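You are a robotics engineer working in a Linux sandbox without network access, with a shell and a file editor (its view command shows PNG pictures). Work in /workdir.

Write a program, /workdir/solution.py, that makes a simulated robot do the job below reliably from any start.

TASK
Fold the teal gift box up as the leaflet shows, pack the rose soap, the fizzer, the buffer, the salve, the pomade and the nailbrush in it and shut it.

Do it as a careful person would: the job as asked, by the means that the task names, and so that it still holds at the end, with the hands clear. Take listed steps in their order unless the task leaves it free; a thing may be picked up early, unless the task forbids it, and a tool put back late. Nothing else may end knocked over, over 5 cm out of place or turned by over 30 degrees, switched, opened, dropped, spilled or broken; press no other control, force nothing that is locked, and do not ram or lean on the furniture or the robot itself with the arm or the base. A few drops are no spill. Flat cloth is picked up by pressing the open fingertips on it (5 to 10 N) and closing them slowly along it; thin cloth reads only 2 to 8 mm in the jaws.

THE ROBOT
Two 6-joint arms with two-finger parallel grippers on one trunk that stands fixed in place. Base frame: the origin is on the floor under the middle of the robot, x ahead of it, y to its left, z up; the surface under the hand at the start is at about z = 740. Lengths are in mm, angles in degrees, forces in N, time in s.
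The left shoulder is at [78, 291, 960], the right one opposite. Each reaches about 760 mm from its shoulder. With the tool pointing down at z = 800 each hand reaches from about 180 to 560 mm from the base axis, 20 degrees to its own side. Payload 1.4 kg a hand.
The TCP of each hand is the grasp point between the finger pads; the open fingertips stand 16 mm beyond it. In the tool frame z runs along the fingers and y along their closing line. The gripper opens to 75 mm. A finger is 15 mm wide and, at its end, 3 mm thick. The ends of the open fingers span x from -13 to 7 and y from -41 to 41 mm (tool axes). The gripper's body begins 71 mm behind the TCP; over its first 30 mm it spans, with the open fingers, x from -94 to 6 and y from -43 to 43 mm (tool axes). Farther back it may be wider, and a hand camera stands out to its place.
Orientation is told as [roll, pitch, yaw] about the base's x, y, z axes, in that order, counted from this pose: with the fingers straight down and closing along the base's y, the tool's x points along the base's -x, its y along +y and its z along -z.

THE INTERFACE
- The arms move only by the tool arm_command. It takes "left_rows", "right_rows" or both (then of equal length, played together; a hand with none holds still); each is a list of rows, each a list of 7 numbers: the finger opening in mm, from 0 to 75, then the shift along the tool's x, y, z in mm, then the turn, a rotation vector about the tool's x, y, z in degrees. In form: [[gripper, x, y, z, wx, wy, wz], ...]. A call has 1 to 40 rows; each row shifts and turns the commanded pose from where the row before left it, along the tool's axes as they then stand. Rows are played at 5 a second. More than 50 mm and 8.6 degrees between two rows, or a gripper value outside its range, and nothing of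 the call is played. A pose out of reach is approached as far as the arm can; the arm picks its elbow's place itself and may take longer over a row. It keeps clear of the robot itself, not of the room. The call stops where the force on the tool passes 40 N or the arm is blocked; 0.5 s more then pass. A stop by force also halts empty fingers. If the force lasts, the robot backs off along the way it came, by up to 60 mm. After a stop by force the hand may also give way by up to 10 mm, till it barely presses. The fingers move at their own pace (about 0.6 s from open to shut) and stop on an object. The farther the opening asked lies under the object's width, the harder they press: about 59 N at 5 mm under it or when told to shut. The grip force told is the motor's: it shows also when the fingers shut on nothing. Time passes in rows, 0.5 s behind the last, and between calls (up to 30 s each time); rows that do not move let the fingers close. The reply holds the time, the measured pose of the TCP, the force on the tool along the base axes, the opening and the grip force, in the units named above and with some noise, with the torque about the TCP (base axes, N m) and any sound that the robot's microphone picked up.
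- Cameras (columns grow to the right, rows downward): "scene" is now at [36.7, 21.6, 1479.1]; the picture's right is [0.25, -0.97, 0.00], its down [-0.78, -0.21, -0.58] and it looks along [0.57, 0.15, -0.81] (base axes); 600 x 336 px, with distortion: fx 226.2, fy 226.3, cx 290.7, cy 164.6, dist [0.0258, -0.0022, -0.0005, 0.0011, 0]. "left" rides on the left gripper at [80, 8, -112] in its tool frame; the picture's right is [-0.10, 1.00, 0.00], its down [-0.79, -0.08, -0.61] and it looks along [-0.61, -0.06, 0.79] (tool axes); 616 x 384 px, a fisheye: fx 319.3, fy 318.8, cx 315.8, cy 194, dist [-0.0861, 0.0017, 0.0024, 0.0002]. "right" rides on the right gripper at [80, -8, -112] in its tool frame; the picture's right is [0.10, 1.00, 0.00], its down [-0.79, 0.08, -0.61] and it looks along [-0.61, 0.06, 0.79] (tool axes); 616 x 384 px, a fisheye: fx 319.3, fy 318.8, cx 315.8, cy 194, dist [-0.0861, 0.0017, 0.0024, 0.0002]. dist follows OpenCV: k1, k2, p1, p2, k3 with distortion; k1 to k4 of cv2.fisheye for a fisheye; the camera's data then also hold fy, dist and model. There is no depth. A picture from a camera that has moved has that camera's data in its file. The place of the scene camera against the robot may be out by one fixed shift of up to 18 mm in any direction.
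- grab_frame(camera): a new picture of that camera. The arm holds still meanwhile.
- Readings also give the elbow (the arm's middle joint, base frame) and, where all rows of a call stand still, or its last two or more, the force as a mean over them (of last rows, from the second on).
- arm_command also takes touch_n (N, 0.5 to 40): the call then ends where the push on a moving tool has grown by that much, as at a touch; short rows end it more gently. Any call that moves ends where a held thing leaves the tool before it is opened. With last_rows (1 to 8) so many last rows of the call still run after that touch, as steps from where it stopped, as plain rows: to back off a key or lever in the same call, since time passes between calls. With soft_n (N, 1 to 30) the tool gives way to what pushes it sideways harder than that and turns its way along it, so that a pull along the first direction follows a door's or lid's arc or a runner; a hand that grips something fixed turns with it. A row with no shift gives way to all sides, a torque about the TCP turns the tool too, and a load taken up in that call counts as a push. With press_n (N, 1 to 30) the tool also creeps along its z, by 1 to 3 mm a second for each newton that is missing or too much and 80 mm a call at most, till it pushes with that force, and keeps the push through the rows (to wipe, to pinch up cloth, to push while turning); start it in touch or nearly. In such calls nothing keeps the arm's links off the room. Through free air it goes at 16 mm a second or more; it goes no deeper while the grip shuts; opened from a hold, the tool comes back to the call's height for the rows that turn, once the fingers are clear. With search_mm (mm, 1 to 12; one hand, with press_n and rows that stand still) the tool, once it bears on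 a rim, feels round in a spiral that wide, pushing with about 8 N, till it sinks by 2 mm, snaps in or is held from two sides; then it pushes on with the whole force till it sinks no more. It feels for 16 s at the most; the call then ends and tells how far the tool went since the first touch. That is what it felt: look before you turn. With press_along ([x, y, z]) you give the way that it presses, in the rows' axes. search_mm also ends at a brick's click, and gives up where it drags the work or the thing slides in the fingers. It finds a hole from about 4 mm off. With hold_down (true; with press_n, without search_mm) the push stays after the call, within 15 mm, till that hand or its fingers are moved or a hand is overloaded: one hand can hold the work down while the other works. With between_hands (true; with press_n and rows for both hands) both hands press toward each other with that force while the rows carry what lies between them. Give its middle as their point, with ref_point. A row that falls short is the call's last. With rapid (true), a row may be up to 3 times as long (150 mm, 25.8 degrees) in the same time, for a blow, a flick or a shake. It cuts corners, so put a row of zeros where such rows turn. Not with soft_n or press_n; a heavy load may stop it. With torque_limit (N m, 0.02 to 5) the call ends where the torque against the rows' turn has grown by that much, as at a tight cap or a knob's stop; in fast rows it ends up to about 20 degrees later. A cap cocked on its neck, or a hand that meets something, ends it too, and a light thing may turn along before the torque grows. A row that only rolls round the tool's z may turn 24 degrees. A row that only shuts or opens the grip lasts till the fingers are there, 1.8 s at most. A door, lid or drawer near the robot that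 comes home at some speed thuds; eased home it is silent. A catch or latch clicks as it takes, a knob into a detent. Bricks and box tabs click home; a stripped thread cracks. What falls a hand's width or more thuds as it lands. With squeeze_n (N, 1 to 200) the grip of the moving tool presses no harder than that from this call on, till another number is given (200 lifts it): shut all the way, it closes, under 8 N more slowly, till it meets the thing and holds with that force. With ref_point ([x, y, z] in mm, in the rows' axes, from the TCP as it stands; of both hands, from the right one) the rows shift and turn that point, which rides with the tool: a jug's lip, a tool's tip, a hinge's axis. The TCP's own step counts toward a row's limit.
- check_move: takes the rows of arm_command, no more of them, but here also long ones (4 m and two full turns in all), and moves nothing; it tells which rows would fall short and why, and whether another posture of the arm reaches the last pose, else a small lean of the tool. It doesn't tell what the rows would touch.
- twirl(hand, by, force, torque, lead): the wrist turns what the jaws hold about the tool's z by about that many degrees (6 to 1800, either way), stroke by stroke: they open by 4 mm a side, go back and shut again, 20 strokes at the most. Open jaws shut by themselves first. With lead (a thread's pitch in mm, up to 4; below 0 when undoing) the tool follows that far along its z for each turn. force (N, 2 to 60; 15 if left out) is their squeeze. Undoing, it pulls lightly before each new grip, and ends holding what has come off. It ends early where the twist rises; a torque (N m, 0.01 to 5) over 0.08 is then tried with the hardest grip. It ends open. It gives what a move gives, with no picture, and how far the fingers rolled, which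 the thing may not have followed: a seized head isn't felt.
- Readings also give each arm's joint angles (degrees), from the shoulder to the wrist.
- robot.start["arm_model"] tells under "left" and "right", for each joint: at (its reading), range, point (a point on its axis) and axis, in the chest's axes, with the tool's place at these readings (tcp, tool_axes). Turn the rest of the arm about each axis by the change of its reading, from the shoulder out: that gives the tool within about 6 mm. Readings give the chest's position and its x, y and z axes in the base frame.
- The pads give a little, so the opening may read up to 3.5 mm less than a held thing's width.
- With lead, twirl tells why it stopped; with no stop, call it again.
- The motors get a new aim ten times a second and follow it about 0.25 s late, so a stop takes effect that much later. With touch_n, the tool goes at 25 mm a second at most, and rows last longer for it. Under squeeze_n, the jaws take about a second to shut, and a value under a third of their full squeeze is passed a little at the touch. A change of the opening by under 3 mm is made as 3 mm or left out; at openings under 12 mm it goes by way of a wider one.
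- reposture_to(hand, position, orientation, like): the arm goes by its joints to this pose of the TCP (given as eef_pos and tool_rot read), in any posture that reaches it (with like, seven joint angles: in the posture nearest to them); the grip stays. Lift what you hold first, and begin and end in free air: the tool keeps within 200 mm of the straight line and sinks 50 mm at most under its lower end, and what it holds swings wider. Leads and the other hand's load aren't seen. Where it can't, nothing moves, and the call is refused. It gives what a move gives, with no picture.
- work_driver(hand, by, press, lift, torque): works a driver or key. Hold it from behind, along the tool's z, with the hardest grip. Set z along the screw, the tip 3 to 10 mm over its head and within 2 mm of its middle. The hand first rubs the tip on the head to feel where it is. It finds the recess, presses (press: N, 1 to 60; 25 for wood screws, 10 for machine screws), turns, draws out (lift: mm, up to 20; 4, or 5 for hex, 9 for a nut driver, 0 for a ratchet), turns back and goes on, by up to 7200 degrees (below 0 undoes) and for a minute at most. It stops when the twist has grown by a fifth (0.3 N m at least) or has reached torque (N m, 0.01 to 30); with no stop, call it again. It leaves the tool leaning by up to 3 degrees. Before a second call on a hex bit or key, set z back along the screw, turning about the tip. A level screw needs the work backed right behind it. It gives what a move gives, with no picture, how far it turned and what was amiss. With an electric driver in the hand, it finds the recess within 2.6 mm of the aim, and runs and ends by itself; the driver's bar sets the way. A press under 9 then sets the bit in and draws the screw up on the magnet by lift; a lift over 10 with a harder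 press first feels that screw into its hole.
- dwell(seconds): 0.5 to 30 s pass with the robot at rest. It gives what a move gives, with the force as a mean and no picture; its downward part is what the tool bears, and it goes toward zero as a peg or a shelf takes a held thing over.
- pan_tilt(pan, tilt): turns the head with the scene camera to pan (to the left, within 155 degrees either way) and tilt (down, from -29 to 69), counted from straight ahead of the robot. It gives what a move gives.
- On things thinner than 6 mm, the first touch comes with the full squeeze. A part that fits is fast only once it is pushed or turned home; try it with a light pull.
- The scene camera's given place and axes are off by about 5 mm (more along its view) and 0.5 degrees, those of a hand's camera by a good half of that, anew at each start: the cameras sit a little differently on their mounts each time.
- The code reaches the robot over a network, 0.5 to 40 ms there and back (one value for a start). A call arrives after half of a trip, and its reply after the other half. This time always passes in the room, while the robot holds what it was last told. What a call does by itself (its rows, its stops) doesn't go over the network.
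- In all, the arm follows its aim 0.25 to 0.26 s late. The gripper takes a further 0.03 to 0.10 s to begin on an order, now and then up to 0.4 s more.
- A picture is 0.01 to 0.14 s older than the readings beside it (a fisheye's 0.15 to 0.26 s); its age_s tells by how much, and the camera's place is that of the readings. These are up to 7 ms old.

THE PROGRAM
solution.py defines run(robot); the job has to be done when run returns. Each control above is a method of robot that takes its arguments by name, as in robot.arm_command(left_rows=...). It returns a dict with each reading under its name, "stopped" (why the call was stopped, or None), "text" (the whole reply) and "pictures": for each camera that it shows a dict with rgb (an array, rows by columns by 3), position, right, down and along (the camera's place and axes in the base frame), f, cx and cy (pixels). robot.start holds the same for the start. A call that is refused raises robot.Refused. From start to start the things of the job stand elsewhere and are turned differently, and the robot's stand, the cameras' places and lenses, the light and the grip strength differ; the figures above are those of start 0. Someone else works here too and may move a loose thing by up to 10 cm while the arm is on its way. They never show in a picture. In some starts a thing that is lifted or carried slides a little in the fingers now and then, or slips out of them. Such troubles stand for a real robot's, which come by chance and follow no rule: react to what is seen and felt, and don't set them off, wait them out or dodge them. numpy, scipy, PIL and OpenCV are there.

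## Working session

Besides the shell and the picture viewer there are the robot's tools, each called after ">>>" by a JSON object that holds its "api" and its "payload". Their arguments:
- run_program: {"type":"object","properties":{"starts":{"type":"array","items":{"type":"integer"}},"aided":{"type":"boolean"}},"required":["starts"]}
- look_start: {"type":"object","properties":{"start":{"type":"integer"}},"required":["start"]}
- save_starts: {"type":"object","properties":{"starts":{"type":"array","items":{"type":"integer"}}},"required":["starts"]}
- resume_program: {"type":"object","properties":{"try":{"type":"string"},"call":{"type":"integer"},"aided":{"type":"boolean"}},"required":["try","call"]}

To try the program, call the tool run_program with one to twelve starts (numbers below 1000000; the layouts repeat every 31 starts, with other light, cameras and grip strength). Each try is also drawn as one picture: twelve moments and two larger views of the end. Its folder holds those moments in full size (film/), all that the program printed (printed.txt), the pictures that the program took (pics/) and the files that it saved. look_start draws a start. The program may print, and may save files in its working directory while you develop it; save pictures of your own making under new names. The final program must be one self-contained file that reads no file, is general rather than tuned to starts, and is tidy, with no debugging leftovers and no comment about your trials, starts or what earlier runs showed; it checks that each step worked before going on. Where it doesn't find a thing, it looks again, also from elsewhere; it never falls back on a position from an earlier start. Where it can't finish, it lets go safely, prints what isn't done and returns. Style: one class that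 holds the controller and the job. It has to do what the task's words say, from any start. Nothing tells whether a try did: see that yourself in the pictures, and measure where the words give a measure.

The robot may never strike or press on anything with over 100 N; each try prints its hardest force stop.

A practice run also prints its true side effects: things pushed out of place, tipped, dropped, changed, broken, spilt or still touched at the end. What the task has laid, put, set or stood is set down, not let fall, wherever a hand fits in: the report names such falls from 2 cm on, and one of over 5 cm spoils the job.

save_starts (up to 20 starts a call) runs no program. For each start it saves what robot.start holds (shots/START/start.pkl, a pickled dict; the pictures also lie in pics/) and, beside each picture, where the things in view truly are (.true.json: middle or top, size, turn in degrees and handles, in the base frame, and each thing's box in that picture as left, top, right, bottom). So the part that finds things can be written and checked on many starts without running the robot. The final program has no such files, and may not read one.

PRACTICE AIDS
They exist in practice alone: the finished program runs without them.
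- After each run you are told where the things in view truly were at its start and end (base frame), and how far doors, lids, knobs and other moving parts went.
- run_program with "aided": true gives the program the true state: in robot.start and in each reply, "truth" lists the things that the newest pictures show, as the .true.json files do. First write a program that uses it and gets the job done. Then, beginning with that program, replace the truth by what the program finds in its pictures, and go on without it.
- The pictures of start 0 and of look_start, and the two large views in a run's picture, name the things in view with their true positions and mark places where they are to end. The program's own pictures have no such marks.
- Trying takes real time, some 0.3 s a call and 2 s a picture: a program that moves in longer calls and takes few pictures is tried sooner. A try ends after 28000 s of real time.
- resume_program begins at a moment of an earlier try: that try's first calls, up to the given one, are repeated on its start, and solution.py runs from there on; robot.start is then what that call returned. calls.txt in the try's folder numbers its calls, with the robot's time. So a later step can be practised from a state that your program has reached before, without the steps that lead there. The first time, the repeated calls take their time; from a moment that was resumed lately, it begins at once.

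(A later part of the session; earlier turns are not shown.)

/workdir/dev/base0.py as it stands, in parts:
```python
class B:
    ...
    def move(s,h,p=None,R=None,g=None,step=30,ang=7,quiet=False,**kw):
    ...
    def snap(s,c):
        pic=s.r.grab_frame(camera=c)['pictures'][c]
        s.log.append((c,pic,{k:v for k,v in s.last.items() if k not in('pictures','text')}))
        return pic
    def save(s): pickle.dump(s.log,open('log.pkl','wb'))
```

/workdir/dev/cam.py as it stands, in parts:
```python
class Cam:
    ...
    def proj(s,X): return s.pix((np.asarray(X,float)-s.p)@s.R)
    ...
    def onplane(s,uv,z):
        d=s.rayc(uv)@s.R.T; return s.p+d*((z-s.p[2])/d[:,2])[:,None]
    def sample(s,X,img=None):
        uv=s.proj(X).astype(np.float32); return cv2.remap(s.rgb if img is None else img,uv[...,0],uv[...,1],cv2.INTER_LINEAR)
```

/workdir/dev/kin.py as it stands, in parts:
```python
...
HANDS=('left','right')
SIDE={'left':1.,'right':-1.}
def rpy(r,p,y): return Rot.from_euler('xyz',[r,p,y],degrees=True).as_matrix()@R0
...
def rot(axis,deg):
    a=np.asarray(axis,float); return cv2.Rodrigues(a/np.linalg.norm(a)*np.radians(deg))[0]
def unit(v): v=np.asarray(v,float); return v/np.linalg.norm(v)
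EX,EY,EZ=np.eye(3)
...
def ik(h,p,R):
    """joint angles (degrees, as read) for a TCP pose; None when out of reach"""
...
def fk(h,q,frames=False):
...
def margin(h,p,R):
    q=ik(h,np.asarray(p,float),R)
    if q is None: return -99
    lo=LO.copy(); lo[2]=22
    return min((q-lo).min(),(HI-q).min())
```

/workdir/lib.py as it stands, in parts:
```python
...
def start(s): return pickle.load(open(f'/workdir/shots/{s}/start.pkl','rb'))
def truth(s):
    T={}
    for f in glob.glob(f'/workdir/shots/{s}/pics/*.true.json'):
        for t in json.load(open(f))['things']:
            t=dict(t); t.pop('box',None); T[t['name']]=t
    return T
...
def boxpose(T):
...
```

View /workdir/v/a.png

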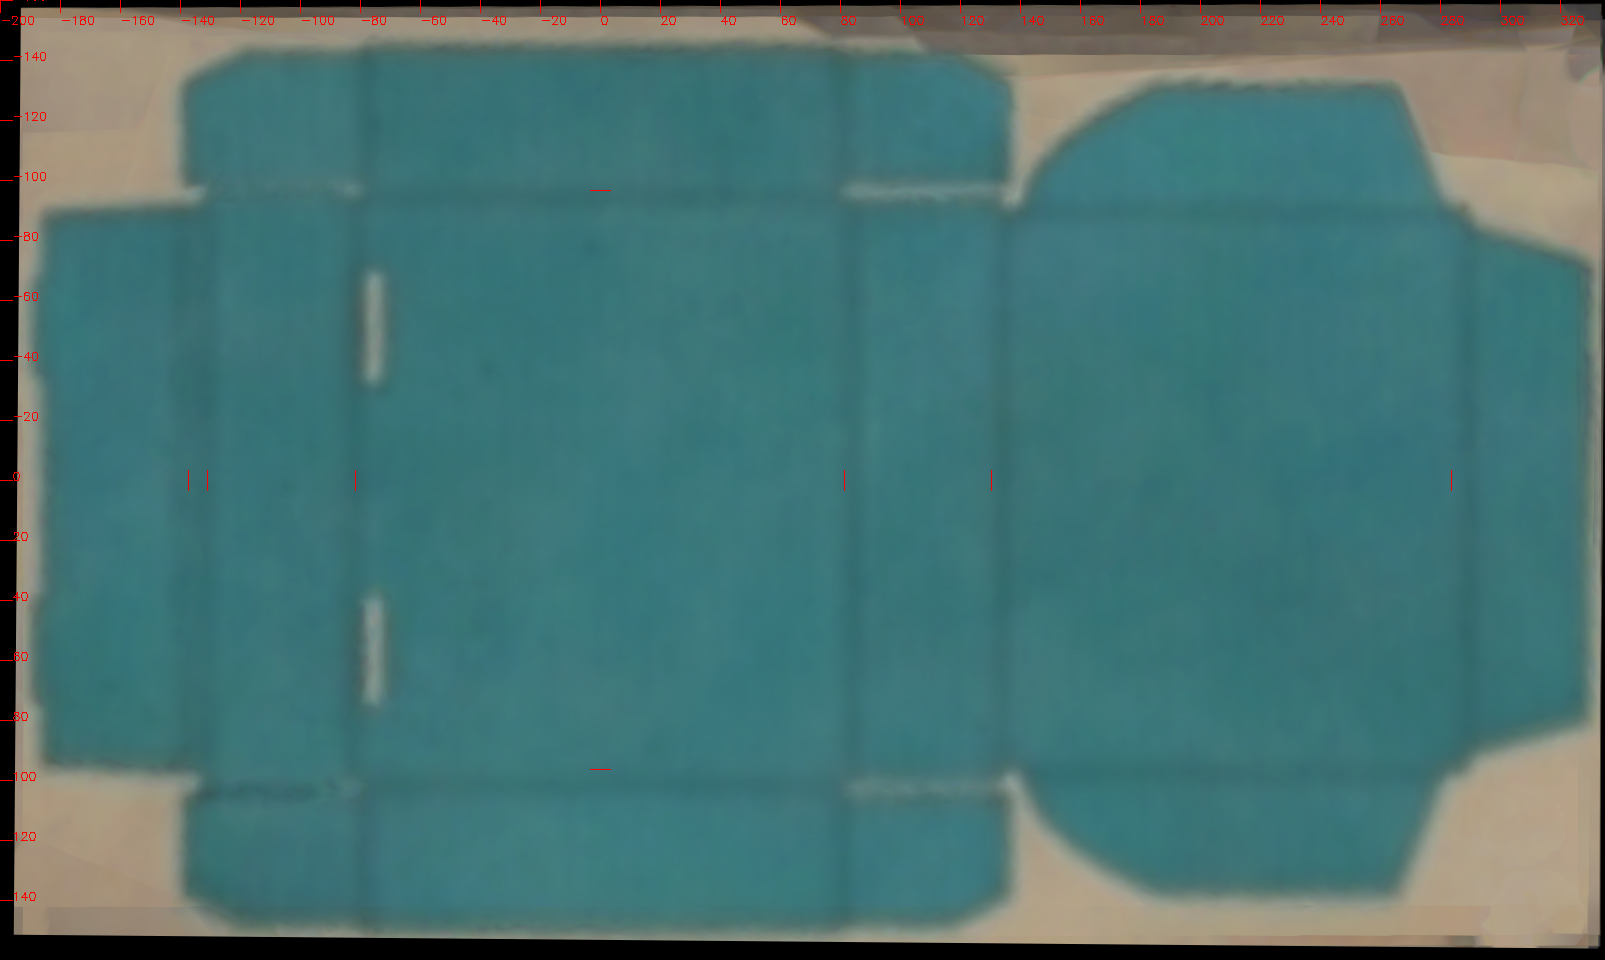

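```bash
cd /workdir && cat > dev/model.py <<'E'
def _panels():
    mir=lambda P:[(-x,y) for x,y in P[::-1]]
    sym=lambda P:P+mir(P)
    # name: parent, point on the crease, crease axis, outline (counter-clockwise, flat)
    M={'base':(None,None,None,sym([(96.5,-81.6),(96.5,81.6)])),
       'front':('base',(0,-81.6),(-1,0),sym([(96.5,-130.7),(96.5,-81.6)])),
       'rim':('front',(0,-130.7),(-1,0),sym([(94,-137.3),(94,-130.7)])),
       'inner':('rim',(0,-137.3),(-1,0),sym([(91,-183.3),(94,-137.3)])),
       'back':('base',(0,81.6),(1,0),sym([(95.5,81.6),(95.5,130.6)])),
       'lid':('back',(0,130.6),(1,0),sym([(92,130.6),(92,283.7)])),
       'flap':('lid',(0,283.7),(1,0),sym([(87,283.7),(75,324.7)]))}
    for n,s in (('L',-1),('R',1)):
        f=(lambda P:P) if s>0 else mir
        M['side'+n]=('base',(96.5*s,0),(0,-s),f([(96.5,-78),(145.6,-78),(145.6,78),(96.5,78)]))
        M['fear'+n]=('side'+n,(121*s,-78),(-1,0),f([(98.5,-78),(98.5,-137.5),(133,-137.5),(144,-119),(144,-78)]))
        M['bear'+n]=('side'+n,(121*s,78),(1,0),f([(98.5,78),(144,78),(144,117),(133,134.5),(98.5,134.5)]))
        M['wing'+n]=('lid',(92*s,207),(0,-s),f([(92,138),(106,144.5),(117,156),(133,181),(133,261),(92,276.5)]))
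    return M
PANELS=_panels()
NAMES=list(PANELS)
def frames(ang):
    """4x4 of each panel, from flat coordinates to the box frame"""
    F={}
    for n,(par,pv,ax,_) in PANELS.items():
        T=np.eye(4)
        if par:
            R=rot((*ax,0),ang.get(n,0)); c=np.array([*pv,1.5]); T[:3,:3]=R; T[:3,3]=c-R@c; T=F[par]@T
        F[n]=T
    return F
def tf(T,X): return np.asarray(X,float)@T[:3,:3].T+T[:3,3]
def flat_edges(step=5):
    P=[];N=[];I=[]
    polys=[np.array(v[3],np.float32) for v in PANELS.values()]
    for n,poly in zip(NAMES,polys):
        for k,(a,b) in enumerate(zip(poly,np.roll(poly,-1,0))):
            L=np.linalg.norm(b-a); d=(b-a)/L; o=np.array([d[1],-d[0]])
            for t in np.linspace(3,L-3,max(1,int(L/step))):
                p=a+d*t
                if all(cv2.pointPolygonTest(q,tuple(map(float,p+o*e)),False)<0 for q in polys for e in (1,8)):
                    P.append([*p,3]);N.append([*o,0]);I.append((n,k))
    return np.array(P),np.array(N),I
E
echo "exec(open('/workdir/dev/model.py').read())" >> lib.py
cat > t2.py <<'E'
from lib import *
from scipy.optimize import least_squares
log=pickle.load(open('runs/004_start31/log.pkl','rb'))
o,yaw=boxpose({**truth(31),**truth(0)}); Rb=rot(EZ,yaw); print(o,yaw)
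P,N,I=flat_edges(); Pw=P@Rb.T+o; Nw=N@Rb.T
def match(c,T,V,rad):
    uv=c.proj(Pw); t=c.proj(Pw+np.cross(EZ,Nw))-uv; t/=np.linalg.norm(t,axis=1)[:,None]; n=np.column_stack([t[:,1],-t[:,0]]); n*=np.sign(((c.proj(Pw+Nw)-uv)*n).sum(1))[:,None]
    k=np.arange(-rad-4,rad+4.1,.5); G=(uv[:,None]+n[:,None]*k[:,None]).astype(np.float32)
    a=cv2.remap(T,G[...,0],G[...,1],1); v=cv2.remap(V,G[...,0],G[...,1],1)
    g=a[:,6:-10]-a[:,10:-6]; g=g*(v[:,16:]>.99)*(v[:,:-16]>.99)*(a[:,16:]<0)*(a[:,:-16]>15)
    j=g.argmax(1); ok=g.max(1)>12; r=np.arange(len(j))
    w=a[r[:,None],j[:,None]+np.arange(17)]; d=-np.diff(w,axis=1); d=np.maximum(d-.3*d.max(1)[:,None],0)+1e-9
    off=k[j]+(d*(np.arange(16)+.5)).sum(1)/d.sum(1)*.5
    return ok,uv+n*off[:,None],n
out=[];res={};ims=[]
S=3
Y,X=np.meshgrid(np.arange(-200,335,1/S),np.arange(-160,160,1/S)); GG=np.stack([X,Y,X*0+3],-1)@Rb.T+o
acc=0;wt=0
for i,(h,pic,L) in enumerate(log[:44]):
    c=Cam(pic); f=c.rgb.astype(np.float32); T=(f[...,1]+f[...,2])/2-f[...,0]; V=cv2.erode(((f.max(2)>75)|(T>15)).astype(np.float32),np.ones((3,3)))
    p0,Rr=c.p.copy(),c.R.copy(); x=np.zeros(6)
    def setp(x): c.R=Rr@Rot.from_rotvec(x[:3],degrees=True).as_matrix(); c.p=p0+x[3:]
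    for rad in (40,25,12,6,3,3):
        ok,m,n=match(c,T,V,rad)
        def r(x): setp(x); return np.r_[((c.proj(Pw[ok])-m[ok])*n[ok]).sum(1),x*.003*rad]
        s=least_squares(r,x,loss='cauchy',f_scale=rad/6); x=s.x; setp(x)
    e=s.fun[:-6]; sd=np.sqrt(np.diag(np.linalg.inv(s.jac.T@s.jac)))
    print(i,h,ok.sum(),'%.2f'%np.median(abs(e)),x,sd)
    Xm=c.onplane(m[ok],743); dd=((Xm-Pw[ok])*Nw[ok]).sum(1)
    for j,d in zip(np.where(ok)[0],dd): res.setdefault(I[j],[]).append(d)
    out.append((h,c.p,c.R,p0,Rr,L,Pw[ok],m[ok],n[ok],{k:v for k,v in pic.items() if k!='rgb'}))
    w=c.sample(GG,cv2.erode(cv2.morphologyEx(V,cv2.MORPH_CLOSE,np.ones((7,7))),np.ones((9,9))))*(200/np.linalg.norm(GG-c.p,axis=2))**8; acc=acc+c.sample(GG,f)*w[...,None]; wt=wt+w
pickle.dump(out,open('cal31.pkl','wb'))
print({k:round(float(np.median(v)),1) for k,v in res.items()})
im=(acc/(wt[...,None]+1e-9)).astype(np.uint8)[...,::-1].copy()
for n,v in PANELS.items():
    for p in v[3]: cv2.circle(im,(int((p[1]+200)*S),int((p[0]+160)*S)),2,(0,0,255),-1)
cv2.imwrite('v/a.png',im)
E
python3 t2.py
```

```text
[359.3  26.8 740. ] -3.0149789879450153
0 left 192 0.13 [ 1.8  1.5  2.4 -5.3 -7.4  6.4] [0.1 0.1 0.1 1.  0.5 0.9]
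1 left 148 0.11 [-3.1  0.3 -1.5  0.4 -2.6 -3.4] [0.2 0.1 0.  0.7 0.8 0.7]
2 left 134 0.12 [ 1.3  2.6  2.6 -7.5 -8.2  1.5] [0.3 0.3 0.3 2.4 0.7 0.5]
3 left 150 0.12 [-3.  -1.6 -0.9 -6.3 -1.  -5.3] [0.2 0.2 0.1 1.4 1.2 0.8]
4 left 104 0.12 [ 0.3  2.2  1.8 -4.8 -8.3  2.6] [0.1 0.3 0.2 1.9 0.5 0.4]
5 left 166 0.14 [ -3.5  -1.4   0.9  -8.6  -0.3 -10.4] [0.2 0.1 0.1 1.1 0.6 0.3]
6 left 125 0.16 [-2.1  2.   1.4 -4.4 -6.  -4.1] [0.2 0.6 0.2 3.1 1.9 0.5]
7 left 112 0.17 [-2.1  1.4  2.3 -4.2 -5.4 -2.5] [0.1 0.6 0.1 2.7 1.4 0.7]
8 left 113 0.12 [ 1.   1.7  2.6 -5.8 -9.9  2.5] [0.2 0.3 0.2 1.8 1.8 0.7]
9 left 143 0.20 [  1.6   2.2   0.6 -10.9  -7.8   4.4] [0.2 0.2 0.1 1.5 0.7 0.7]
10 left 101 0.15 [-3.7 -1.2 -0.6 -5.6  1.1 -7.4] [0.2 0.2 0.1 1.  0.5 0.8]
11 left 167 0.15 [-2.7 -2.  -0.9 -5.   2.  -5. ] [0.2 0.2 0.1 0.9 0.9 0.5]
12 left 133 0.12 [-0.2  2.4  2.1 -6.3 -7.1  4.3] [0.1 0.2 0.1 0.7 0.5 1.2]
13 left 86 0.16 [-1.4  2.7  1.5 -6.1 -7.9 -2.4] [0.2 0.3 0.1 1.2 0.8 1.1]
14 left 134 0.14 [-2.9  1.7  0.2 -2.6 -4.4 -4. ] [0.2 0.2 0.1 1.3 0.3 0.7]
15 left 89 0.17 [-1.8  3.   0.7 -7.1 -6.3 -4.8] [0.4 0.7 0.1 3.3 1.8 0.8]
16 left 121 0.17 [ 0.2  2.2  2.3 -6.6 -7.7  5.3] [0.1 0.2 0.1 1.1 0.5 0.6]
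17 left 98 0.14 [-2.3  2.9  0.4 -5.6 -6.3 -7. ] [0.2 0.2 0.1 0.6 0.7 1.2]
18 left 157 0.17 [-3.4 -2.3 -0.5 -9.6  1.9 -8.6] [0.2 0.2 0.1 1.1 1.5 0.6]
19 left 102 0.16 [-3.4 -0.9 -0.9 -4.7  0.5 -6.7] [0.3 1.  0.1 3.4 3.2 1.9]
20 left 131 0.13 [-3.  -0.9 -0.   0.1  1.6 -1. ] [0.1 0.2 0.1 1.  1.3 0.5]
21 left 176 0.13 [-3.6 -0.1 -0.6 -3.1 -1.4 -7.4] [0.1 0.2 0.1 0.7 1.4 0.6]
22 right 143 0.16 [-1.9  1.   2.2 -7.1  2.7  0. ] [0.5 0.2 0.1 2.3 0.8 0.5]
23 right 162 0.13 [ -3.   -1.8   2.5 -17.2   2.1  -5.5] [0.2 0.1 0.1 0.5 0.6 0.7]
24 right 194 0.12 [ -2.6  -0.4   2.8 -15.3   4.1  -1.9] [0.1 0.1 0.1 0.4 0.8 0.6]
25 right 144 0.13 [ -1.5   1.5   2.5 -14.8   5.2   6.1] [0.2 0.4 0.1 2.2 1.7 1.7]
26 right 153 0.14 [ -1.5  -4.1   1.7 -14.5  -3.6  -0.7] [0.2 0.3 0.1 1.6 0.6 0.5]
27 right 128 0.09 [ -2.7  -1.4   0.8 -16.2  -0.3  -3.5] [0.2 0.2 0.1 1.3 0.9 0.7]
28 right 160 0.14 [ -2.2   0.4   2.8 -13.3   7.5   3. ] [0.3 0.3 0.1 1.5 1.4 1.5]
29 right 233 0.13 [ -2.8  -1.3  -0.3 -12.5  -1.6   0.5] [0.1 0.1 0.1 0.5 0.4 0.8]
30 right 189 0.11 [ -3.1   0.3   1.7 -12.4   3.    1.8] [0.2 0.3 0.1 1.8 0.9 2.1]
31 right 107 0.15 [ -3.8  -2.3   1.  -16.6  -0.9  -4.1] [0.5 0.3 0.3 2.  1.6 1.1]
32 right 185 0.11 [ -2.5  -2.8   1.8 -15.1  -2.1  -3.4] [0.1 0.1 0.1 0.7 0.5 0.3]
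33 right 137 0.11 [ -3.5  -1.2   0.6 -14.1   0.6  -2.5] [0.2 0.3 0.3 1.1 0.3 2. ]
34 right 179 0.17 [-0.9 -3.2 -0.2 -9.4 -4.8  1.8] [0.1 0.1 0.1 0.9 0.9 0.4]
35 right 128 0.14 [ -3.1  -3.    2.2 -19.6   0.7  -6. ] [0.2 0.2 0.1 1.3 0.8 0.4]
36 right 240 0.12 [ -3.3  -0.6   1.  -13.9   1.9   0.1] [0.1 0.1 0.1 0.4 0.3 0.9]
37 right 130 0.12 [ -1.9  -1.    4.4 -13.9   7.1  -7.9] [0.4 0.4 0.1 1.3 3.2 1.3]
38 right 106 0.17 [ -1.3  -3.5   1.4 -16.1  -6.   -4.8] [0.1 0.3 0.1 1.8 1.  0.6]
39 right 172 0.11 [ -2.2  -2.3   0.4 -14.3  -1.5  -1. ] [0.1 0.2 0.1 1.1 0.7 0.7]
40 right 162 0.18 [ -2.4   1.1   2.2 -12.9   5.    2.5] [0.4 0.2 0.1 2.2 0.8 0.7]
41 right 114 0.12 [ -1.9   1.1   2.5 -13.2   0.4   2.4] [0.3 0.3 0.1 1.3 1.4 1. ]
42 right 99 0.11 [ -2.2  -3.5   1.9 -17.2  -3.5  -3.8] [0.2 0.2 0.1 1.  0.6 0.5]
43 right 58 0.08 [ -2.1  -3.3   2.8 -16.7  -3.4  -5.2] [0.3 0.8 0.5 3.5 1.5 3.3]
{('inner', 2): -0.1, ('inner', 3): 0.2, ('lid', 1): 0.1, ('lid', 2): 0.7, ('flap', 2): 0.2, ('sideL', 1): 0.0, ('fearL', 0): -0.2, ('fearL', 1): -0.1, ('fearL', 2): -0.3, ('bearL', 0): 0.3, ('wingL', 0): 0.3, ('wingL', 1): -0.1, ('wingL', 2): 0.9, ('wingL', 3): 1.6, ('wingL', 4): 1.7, ('sideR', 1): 0.1, ('fearR', 1): -0.2, ('fearR', 2): -0.0, ('fearR', 3): -0.2, ('bearR', 1): -0.3, ('bearR', 2): -0.0, ('bearR', 3): 0.4, ('wingR', 0): 1.6, ('wingR', 1): 1.4, ('wingR', 2): 0.5, ('wingR', 3): -0.1, ('inner', 0): -0.1, ('lid', 0): -0.2, ('flap', 0): 0.2, ('flap', 1): -0.2, ('wingR', 4): 0.5, ('bearL', 1): 0.0, ('bearL', 2): -0.3}
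```

View /workdir/v/a.png

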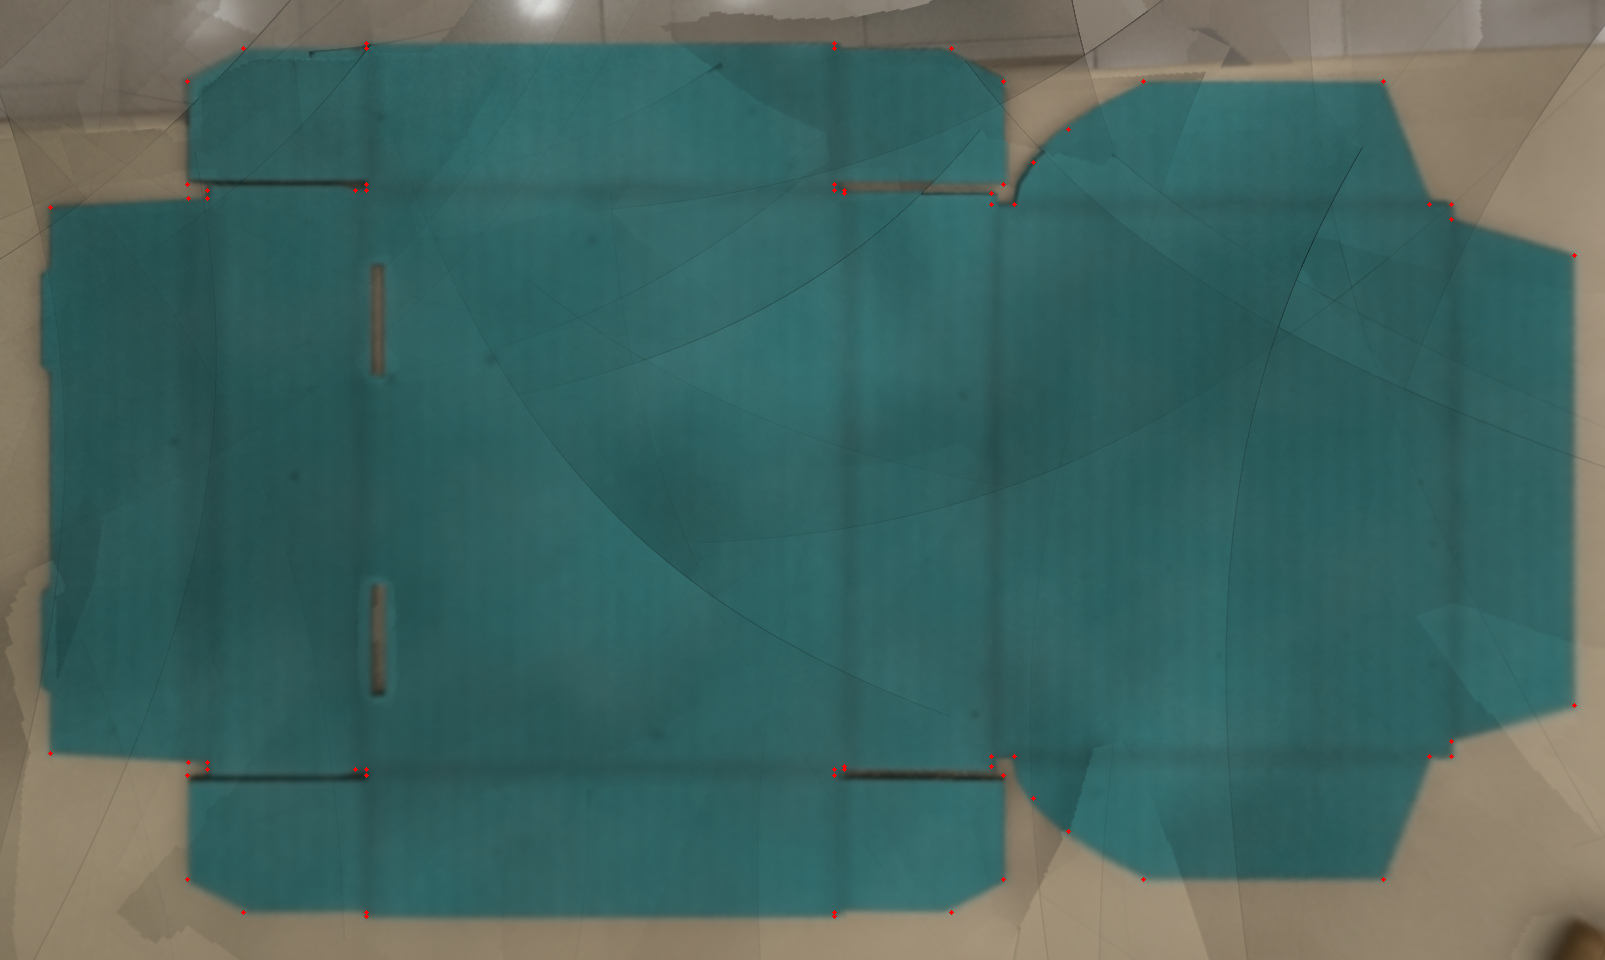

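```bash
cd /workdir && cat > t3.py <<'E'
from lib import *
from scipy.optimize import least_squares
D=pickle.load(open('cal31.pkl','rb'))
np.set_printoptions(precision=2)
def grav(h,q):
    p,R,O,A=fk(h,q,True)
    ms=[(1,1.3,(O[1]+O[2])/2),(2,0.9,(O[2]+O[3])/2),(3,.45,(O[3]+O[4])/2),(4,.4,O[4]+20*R[:,2]),(5,.75,O[4]+85*R[:,2]+15*R[:,0])]
    return np.array([sum(np.cross(c-O[j],[0,0,-9.81*m])@A[j] for k,m,c in ms if k>=j) for j in range(6)])/1000
for h in HANDS:
    E=[d for d in D if d[0]==h]; pre=[]
    for _,pt,Rt,p0,R0_,L,Pw,m,n,pic in E:
        p=np.array(L[h+'_eef_pos']);R=rpy(*L[h+'_tool_rot']); q=ik(h,p,R)
        _,_,O,A=fk(h,q,True)
        tau=np.array([np.cross(A[j],p-O[j])@L[h+'_force']/1000+A[j]@L[h+'_moment'] for j in range(6)])
        pre.append((q,R.T@(p0-p),R.T@R0_,grav(h,q),Cam({**pic,'rgb':None}),Pw,m,n,pt,Rt,p,R,tau))
    print(np.mean([a[1] for a in pre],0),np.std([a[1] for a in pre],0))
    for name,use in [('off+mount',[0,1]),('+sag',[0,1,2]),('+scale',[0,1,3]),('+sag+scale',[0,1,2,3]),('+sag+back',[0,1,2,4]),('+sag+tau',[0,1,2,5]),('+base',[0,1,2,6]),('all',[0,1,2,3,4,5])]:
        def ex(x):
            X=np.zeros((7,6)); X[use]=x.reshape(-1,6); return X
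        def pose(X,a):
            q,cp,cR,g=a[:4]; 
            p,R=fk(h,q+X[0]+X[2]*g+X[3]*(q-[0,40,80,40,90,0])/57+X[4]*np.tanh(g/.05)+X[5]*a[12])
            Rb=Rot.from_rotvec(X[6,:3],degrees=True).as_matrix(); B=np.array([60,300*SIDE[h],900]); p=Rb@(p-B)+B+X[6,3:];R=Rb@R
            return p,R,p+R@(cp+X[1,3:]),R@cR@Rot.from_rotvec(X[1,:3],degrees=True).as_matrix()
        def r(x):
            X=ex(x);o=[x*.05,X[1,:3]*2]
            for a in pre:
                c=a[4]; _,_,c.p,c.R=pose(X,a); o.append(((c.proj(a[5][::3])-a[6][::3])*a[7][::3]).sum(1))
            return np.concatenate(o)
        s=least_squares(r,np.zeros(6*len(use)),loss='soft_l1',max_nfev=25); X=ex(s.x)
        e=[]
        for a in pre:
            p,R,cp,cR=pose(X,a); t=cR.T@(p+60*R[:,2]-cp); e.append(a[8]+a[9]@t-(p+60*R[:,2]))
        print(h,name,'px %.2f'%np.median(abs(s.fun)),'tip rms',np.sqrt(np.mean(np.square(e),0)))
        if name in('+sag','all'): print(X[use]); print('tcp err',np.mean([pose(X,a)[0]-a[10] for a in pre],0),np.std([pose(X,a)[0]-a[10] for a in pre],0))
E
python3 t3.py
```

```text
[  80.52    7.61 -109.99] [0.14 0.16 0.2 ]
left off+mount px 1.21 tip rms [3.02 2.1  1.41]
left +sag px 0.80 tip rms [2.12 1.78 1.57]
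[[ 0.79 -2.23  2.3  -3.88  1.2   0.01]
 [-0.15  0.1   0.04 -4.55  0.71 -3.41]
 [ 0.    0.13  0.08  0.03 -0.2   5.27]]
tcp err [ 0.93 -2.37 -3.62] [1.36 1.7  3.41]
left +scale px 0.69 tip rms [2.28 1.47 1.25]
left +sag+scale px 0.66 tip rms [2.25 1.44 1.19]
left +sag+back px 0.81 tip rms [2.11 1.79 1.57]
left +sag+tau px 0.73 tip rms [2.02 1.79 1.65]
left +base px 0.41 tip rms [0.9  1.13 0.97]
left all px 0.59 tip rms [2.08 1.66 1.2 ]
[[ 0.96  0.23  1.74 -4.46  1.26  0.1 ]
 [-0.14  0.02  0.03 -4.68  0.98 -5.46]
 [-0.   -0.15 -0.06  0.93 -0.92 -9.3 ]
 [-0.4   1.3  -0.54  0.63 -0.15  0.14]
 [-0.    0.23  1.7  -0.05  0.02  0.97]
 [-0.05 -0.23  0.1  -0.12  0.61  0.91]]
tcp err [ 1.28 -1.98 -5.39] [1.31 1.15 3.66]
[  80.23   -8.44 -111.36] [0.19 0.1  0.13]
right off+mount px 1.28 tip rms [3.22 2.47 2.33]
right +sag px 0.81 tip rms [2.34 1.99 1.38]
[[ 0.34 -3.3   3.16 -3.95 -0.58  2.69]
 [-0.1  -0.12 -0.09  4.84  1.45 -6.29]
 [-0.    0.2  -0.05  0.2   0.42  3.46]]
tcp err [-2.09  4.92 -3.49] [1.92 1.26 3.07]
right +scale px 0.80 tip rms [2.05 1.67 1.2 ]
right +sag+scale px 0.62 tip rms [1.84 1.82 1.14]
right +sag+back px 0.79 tip rms [2.31 2.04 1.37]
right +sag+tau px 0.77 tip rms [2.23 1.94 1.4 ]
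right +base px 0.39 tip rms [0.87 1.2  0.73]
right all px 0.59 tip rms [1.77 1.84 1.23]
[[ 0.05 -0.32  3.03 -4.81 -0.58  2.69]
 [-0.03 -0.26 -0.17  5.79  1.95 -7.53]
 [-0.   -0.07 -0.61  2.77  1.24  0.58]
 [ 0.45  1.46 -0.29  2.35  1.13  0.02]
 [-0.   -0.32  3.05 -0.04 -0.02  0.37]
 [-0.03 -0.03 -0.   -0.02  0.27 -0.64]]
tcp err [-2.17  5.15 -4.82] [2.32 1.1  3.94]
```

```bash
cd /workdir && cat > t3.py <<'E'
from lib import *
from scipy.optimize import least_squares
import sys
D=pickle.load(open('cal31.pkl','rb'))
np.set_printoptions(precision=2)
def grav(h,q):
    p,R,O,A=fk(h,q,True)
    ms=[(1,1.3,(O[1]+O[2])/2),(2,0.9,(O[2]+O[3])/2),(3,.45,(O[3]+O[4])/2),(4,.4,O[4]+20*R[:,2]),(5,.75,O[4]+85*R[:,2]+15*R[:,0])]
    return np.array([sum(np.cross(c-O[j],[0,0,-9.81*m])@A[j] for k,m,c in ms if k>=j) for j in range(6)])/1000
for h in HANDS:
    E=[d for d in D if d[0]==h]; pre=[]
    for _,pt,Rt,p0,R0_,L,Pw,m,n,pic in E:
        p=np.array(L[h+'_eef_pos']);R=rpy(*L[h+'_tool_rot']); q=ik(h,p,R)
        _,_,O,A=fk(h,q,True)
        tau=np.array([np.cross(A[j],p-O[j])@L[h+'_force']/1000+A[j]@L[h+'_moment'] for j in range(6)])
        c=Cam({**pic,'rgb':None}); 
        def r(x): c.p=pt+x[3:]; c.R=Rot.from_rotvec(x[:3],degrees=True).as_matrix()@Rt; return ((c.proj(Pw)-m)*n).sum(1)
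        J=np.array([(r(e*.01)-r(e*0))/.01 for e in np.eye(6)]).T
        pm=(p0+pt)/2
        ax=lambda a,o:np.r_[a,np.cross(a,pm-o)*np.pi/180]; tr=lambda a:np.r_[0,0,0,a]
        Jq=np.array([ax(A[j],O[j]) for j in range(6)]); g=grav(h,q)
        F={'off':Jq,'mount':np.array([ax(a,pm)*.1 for a in R.T]+[tr(a) for a in R.T]),'sag':Jq[1:5]*g[1:5,None],'scale':Jq*((q-[0,40,80,40,90,0])/57)[:,None],'back':(Jq*np.tanh(g/.05)[:,None])[3:5],'tau':Jq*tau[:,None],'stau':Jq*np.sign(tau)[:,None],
           'bt':np.array([tr(a) for a in np.eye(3)]),'br':np.array([ax(a,O[0]) for a in (EX,EY)]),'len':np.array([tr(unit(O[j+1]-O[j])) for j in range(4)]+[tr(A[1]),tr(A[4])])}
        y=np.r_[Rot.from_matrix(Rt@R0_.T).as_rotvec(degrees=True),pt-p0]
        C=np.linalg.inv(J.T@J)*.6**2; v=p+30*R[:,2]-p0; K=np.hstack([np.array([np.cross(e,v) for e in np.eye(3)]).T*np.pi/180,np.eye(3)])
        C+=Jq.T@Jq*.03**2
        pre.append((F,y,np.linalg.cholesky(np.linalg.inv(C)).T,K))
    for use in ['','bt','br','len','bt br','bt sag','bt br sag','bt len sag','bt br sag len','bt br sag scale','bt br sag back','bt br sag tau','bt br sag stau']:
        U=['off','mount']+use.split()
        As=[np.vstack([F[u] for u in U]).T for F,*_ in pre]
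        def fit(skip):
            A=np.vstack([a[2]@A for i,(a,A) in enumerate(zip(pre,As)) if i!=skip]); b=np.concatenate([a[2]@a[1] for i,a in enumerate(pre) if i!=skip])
            x=np.linalg.solve(A.T@A+np.eye(A.shape[1])/9,A.T@b); return x,np.sqrt(np.mean((A@x-b)**2))
        x,chi=fit(-1)
        e=[a[3]@(A@fit(i)[0]-a[1]) for i,(a,A) in enumerate(zip(pre,As))]
        print(h,use,'chi %.2f'%chi,'loo tip',np.sqrt(np.mean(np.square(e),0)))
        if use in('bt br sag','bt br sag len','bt br sag back'): print('    ',x)
E
python3 t3.py
```

```text
left  chi 7.16 loo tip [2.99 2.81 1.98]
left bt chi 4.18 loo tip [1.66 2.26 0.75]
left br chi 6.42 loo tip [3.1  2.9  1.89]
left len chi 3.29 loo tip [1.28 1.26 0.87]
left bt br chi 3.22 loo tip [1.28 1.67 0.58]
left bt sag chi 3.36 loo tip [1.43 1.74 1.08]
left bt br sag chi 2.41 loo tip [1.08 1.28 0.79]
     [  0.29  -0.21   0.57  -2.71   1.29  -0.16   1.23   0.04  -0.64  -4.54   1.15   0.73 -10.08  -1.62  -1.35  -0.34  -1.53   0.09   0.03   0.65   0.96]
left bt len sag chi 2.61 loo tip [1.12 1.01 0.86]
left bt br sag len chi 2.01 loo tip [0.96 0.93 0.61]
     [ 0.31  0.2   0.01 -2.7   1.28 -0.03  0.62  0.09  0.32 -4.85  1.08 -1.17 -5.67 -2.1  -0.26 -0.09 -1.11  0.05  0.03  0.61  0.67 -4.79 -1.07 -1.53  1.8  -1.53  0.02]
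left bt br sag scale chi 1.95 loo tip [0.97 0.88 0.65]
left bt br sag back chi 2.41 loo tip [1.1  1.29 0.79]
     [  0.29  -0.21   0.57  -2.71   1.29  -0.16   1.23   0.04  -0.64  -4.54   1.15   0.73 -10.08  -1.61  -1.35  -0.34  -1.53   0.09   0.03   0.65   0.95   0.     0.  ]
left bt br sag tau chi 2.23 loo tip [1.15 1.19 0.76]
left bt br sag stau chi 2.25 loo tip [1.1  1.27 0.76]
right  chi 6.78 loo tip [2.91 2.77 2.75]
right bt chi 4.19 loo tip [1.73 1.93 1.42]
right br chi 6.09 loo tip [2.64 2.95 2.84]
right len chi 4.62 loo tip [1.95 1.61 1.49]
right bt br chi 3.09 loo tip [1.25 1.67 1.08]
right bt sag chi 3.46 loo tip [1.36 1.4  1.32]
right bt br sag chi 2.38 loo tip [1.11 1.23 0.71]
     [  0.07  -0.24   0.46  -2.85  -0.76   2.28  -1.99  -0.5    1.93   4.76  -0.35  -2.3  -13.15  -3.3   -0.31  -0.01  -1.4    0.1   -0.07   0.87   1.04]
right bt len sag chi 3.37 loo tip [1.55 1.23 1.41]
right bt br sag len chi 2.30 loo tip [1.3  1.13 0.72]
     [  0.04  -0.     0.74  -2.3   -0.77   2.31  -1.96  -0.56   1.27   4.65  -0.59  -3.33 -12.03  -2.52  -5.66  -0.1   -1.32   0.08  -0.3    0.94   0.93   1.39   0.17  -2.93  -1.49   0.41   2.04]
right bt br sag scale chi 2.21 loo tip [1.27 1.14 0.71]
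right bt br sag back chi 2.32 loo tip [1.16 1.15 0.7 ]
     [  0.06  -0.37   0.32  -2.74  -0.72   2.26  -2.5   -0.31   2.08   4.82  -0.24  -2.18 -13.26  -3.34  -0.79  -0.03  -1.37   0.1   -0.06   1.32   1.19  -0.17  -0.03]
right bt br sag tau chi 2.33 loo tip [1.23 1.34 0.74]
right bt br sag stau chi 2.35 loo tip [1.11 1.29 0.78]
```

```bash
cd /workdir && cat dev/kin.py dev/base0.py - > solution.py <<'E'
def run(robot):
    b=B(robot)
    bx=robot.start['truth'][0]; o=np.array(bx['centre']); Rb=rot(EZ,bx['yaw'])
    rng=np.random.default_rng(int(o[0]))
    tr=[]
    for h in HANDS:
        b.move(h,[280,450*SIDE[h],950],rpy(0,0,0),quiet=True)
    for h in HANDS:
        s=SIDE[h]; n=0
        L=robot.reposture_to(hand=h,position=[300,200*s,900],orientation=[0,0,0]); b.P[h]=np.array([300,200*s,900.]); b.R[h]=rpy(0,0,0)
        while n<24:
            R=rpy(rng.uniform(-35,35),rng.uniform(-35,35),-s*35+rng.uniform(-100,100))
            tgt=o+Rb@[rng.uniform(-90,90),rng.uniform(-150,280),0]
            cam=tgt-R@np.array([-.4,0,.92])*rng.uniform(170,290)
            p=cam-R@np.array([80,8*s,-112])
            if p[2]<790 or p[0]>520 or p[1]*s<-120 or cam[2]<830: continue
            rv=Rot.from_matrix(b.R[h].T@R).as_rotvec()
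            path=[(b.P[h]+(p-b.P[h])*t,b.R[h]@Rot.from_rotvec(rv*t).as_matrix()) for t in np.linspace(0.05,1,20)]
            if min(margin(h,*a) for a in path)<5: continue
            L=b.move(h,p,R,g=[0,75,0,40][n%4],quiet=True); b.last=robot.dwell(seconds=0.5); b.snap(h); n+=1
            tr.append((h,[ik(h,*a) for a in path],{k:v for k,v in L.items() if k.startswith(h)},{k:v for k,v in b.last.items() if k.startswith(h)}))
        b.move(h,[300,250*s,900],rpy(0,0,-30*s),quiet=True)
        b.move(h,[280,450*s,950],rpy(0,0,0),quiet=True)
    for pan,tilt in ((0,58),(20,55),(-20,55),(0,69),(0,45)):
        b.last=robot.pan_tilt(pan=pan,tilt=tilt); b.snap('scene')
    b.save(); pickle.dump(tr,open('tr.pkl','wb'))
E
```

```text
(no output)
```

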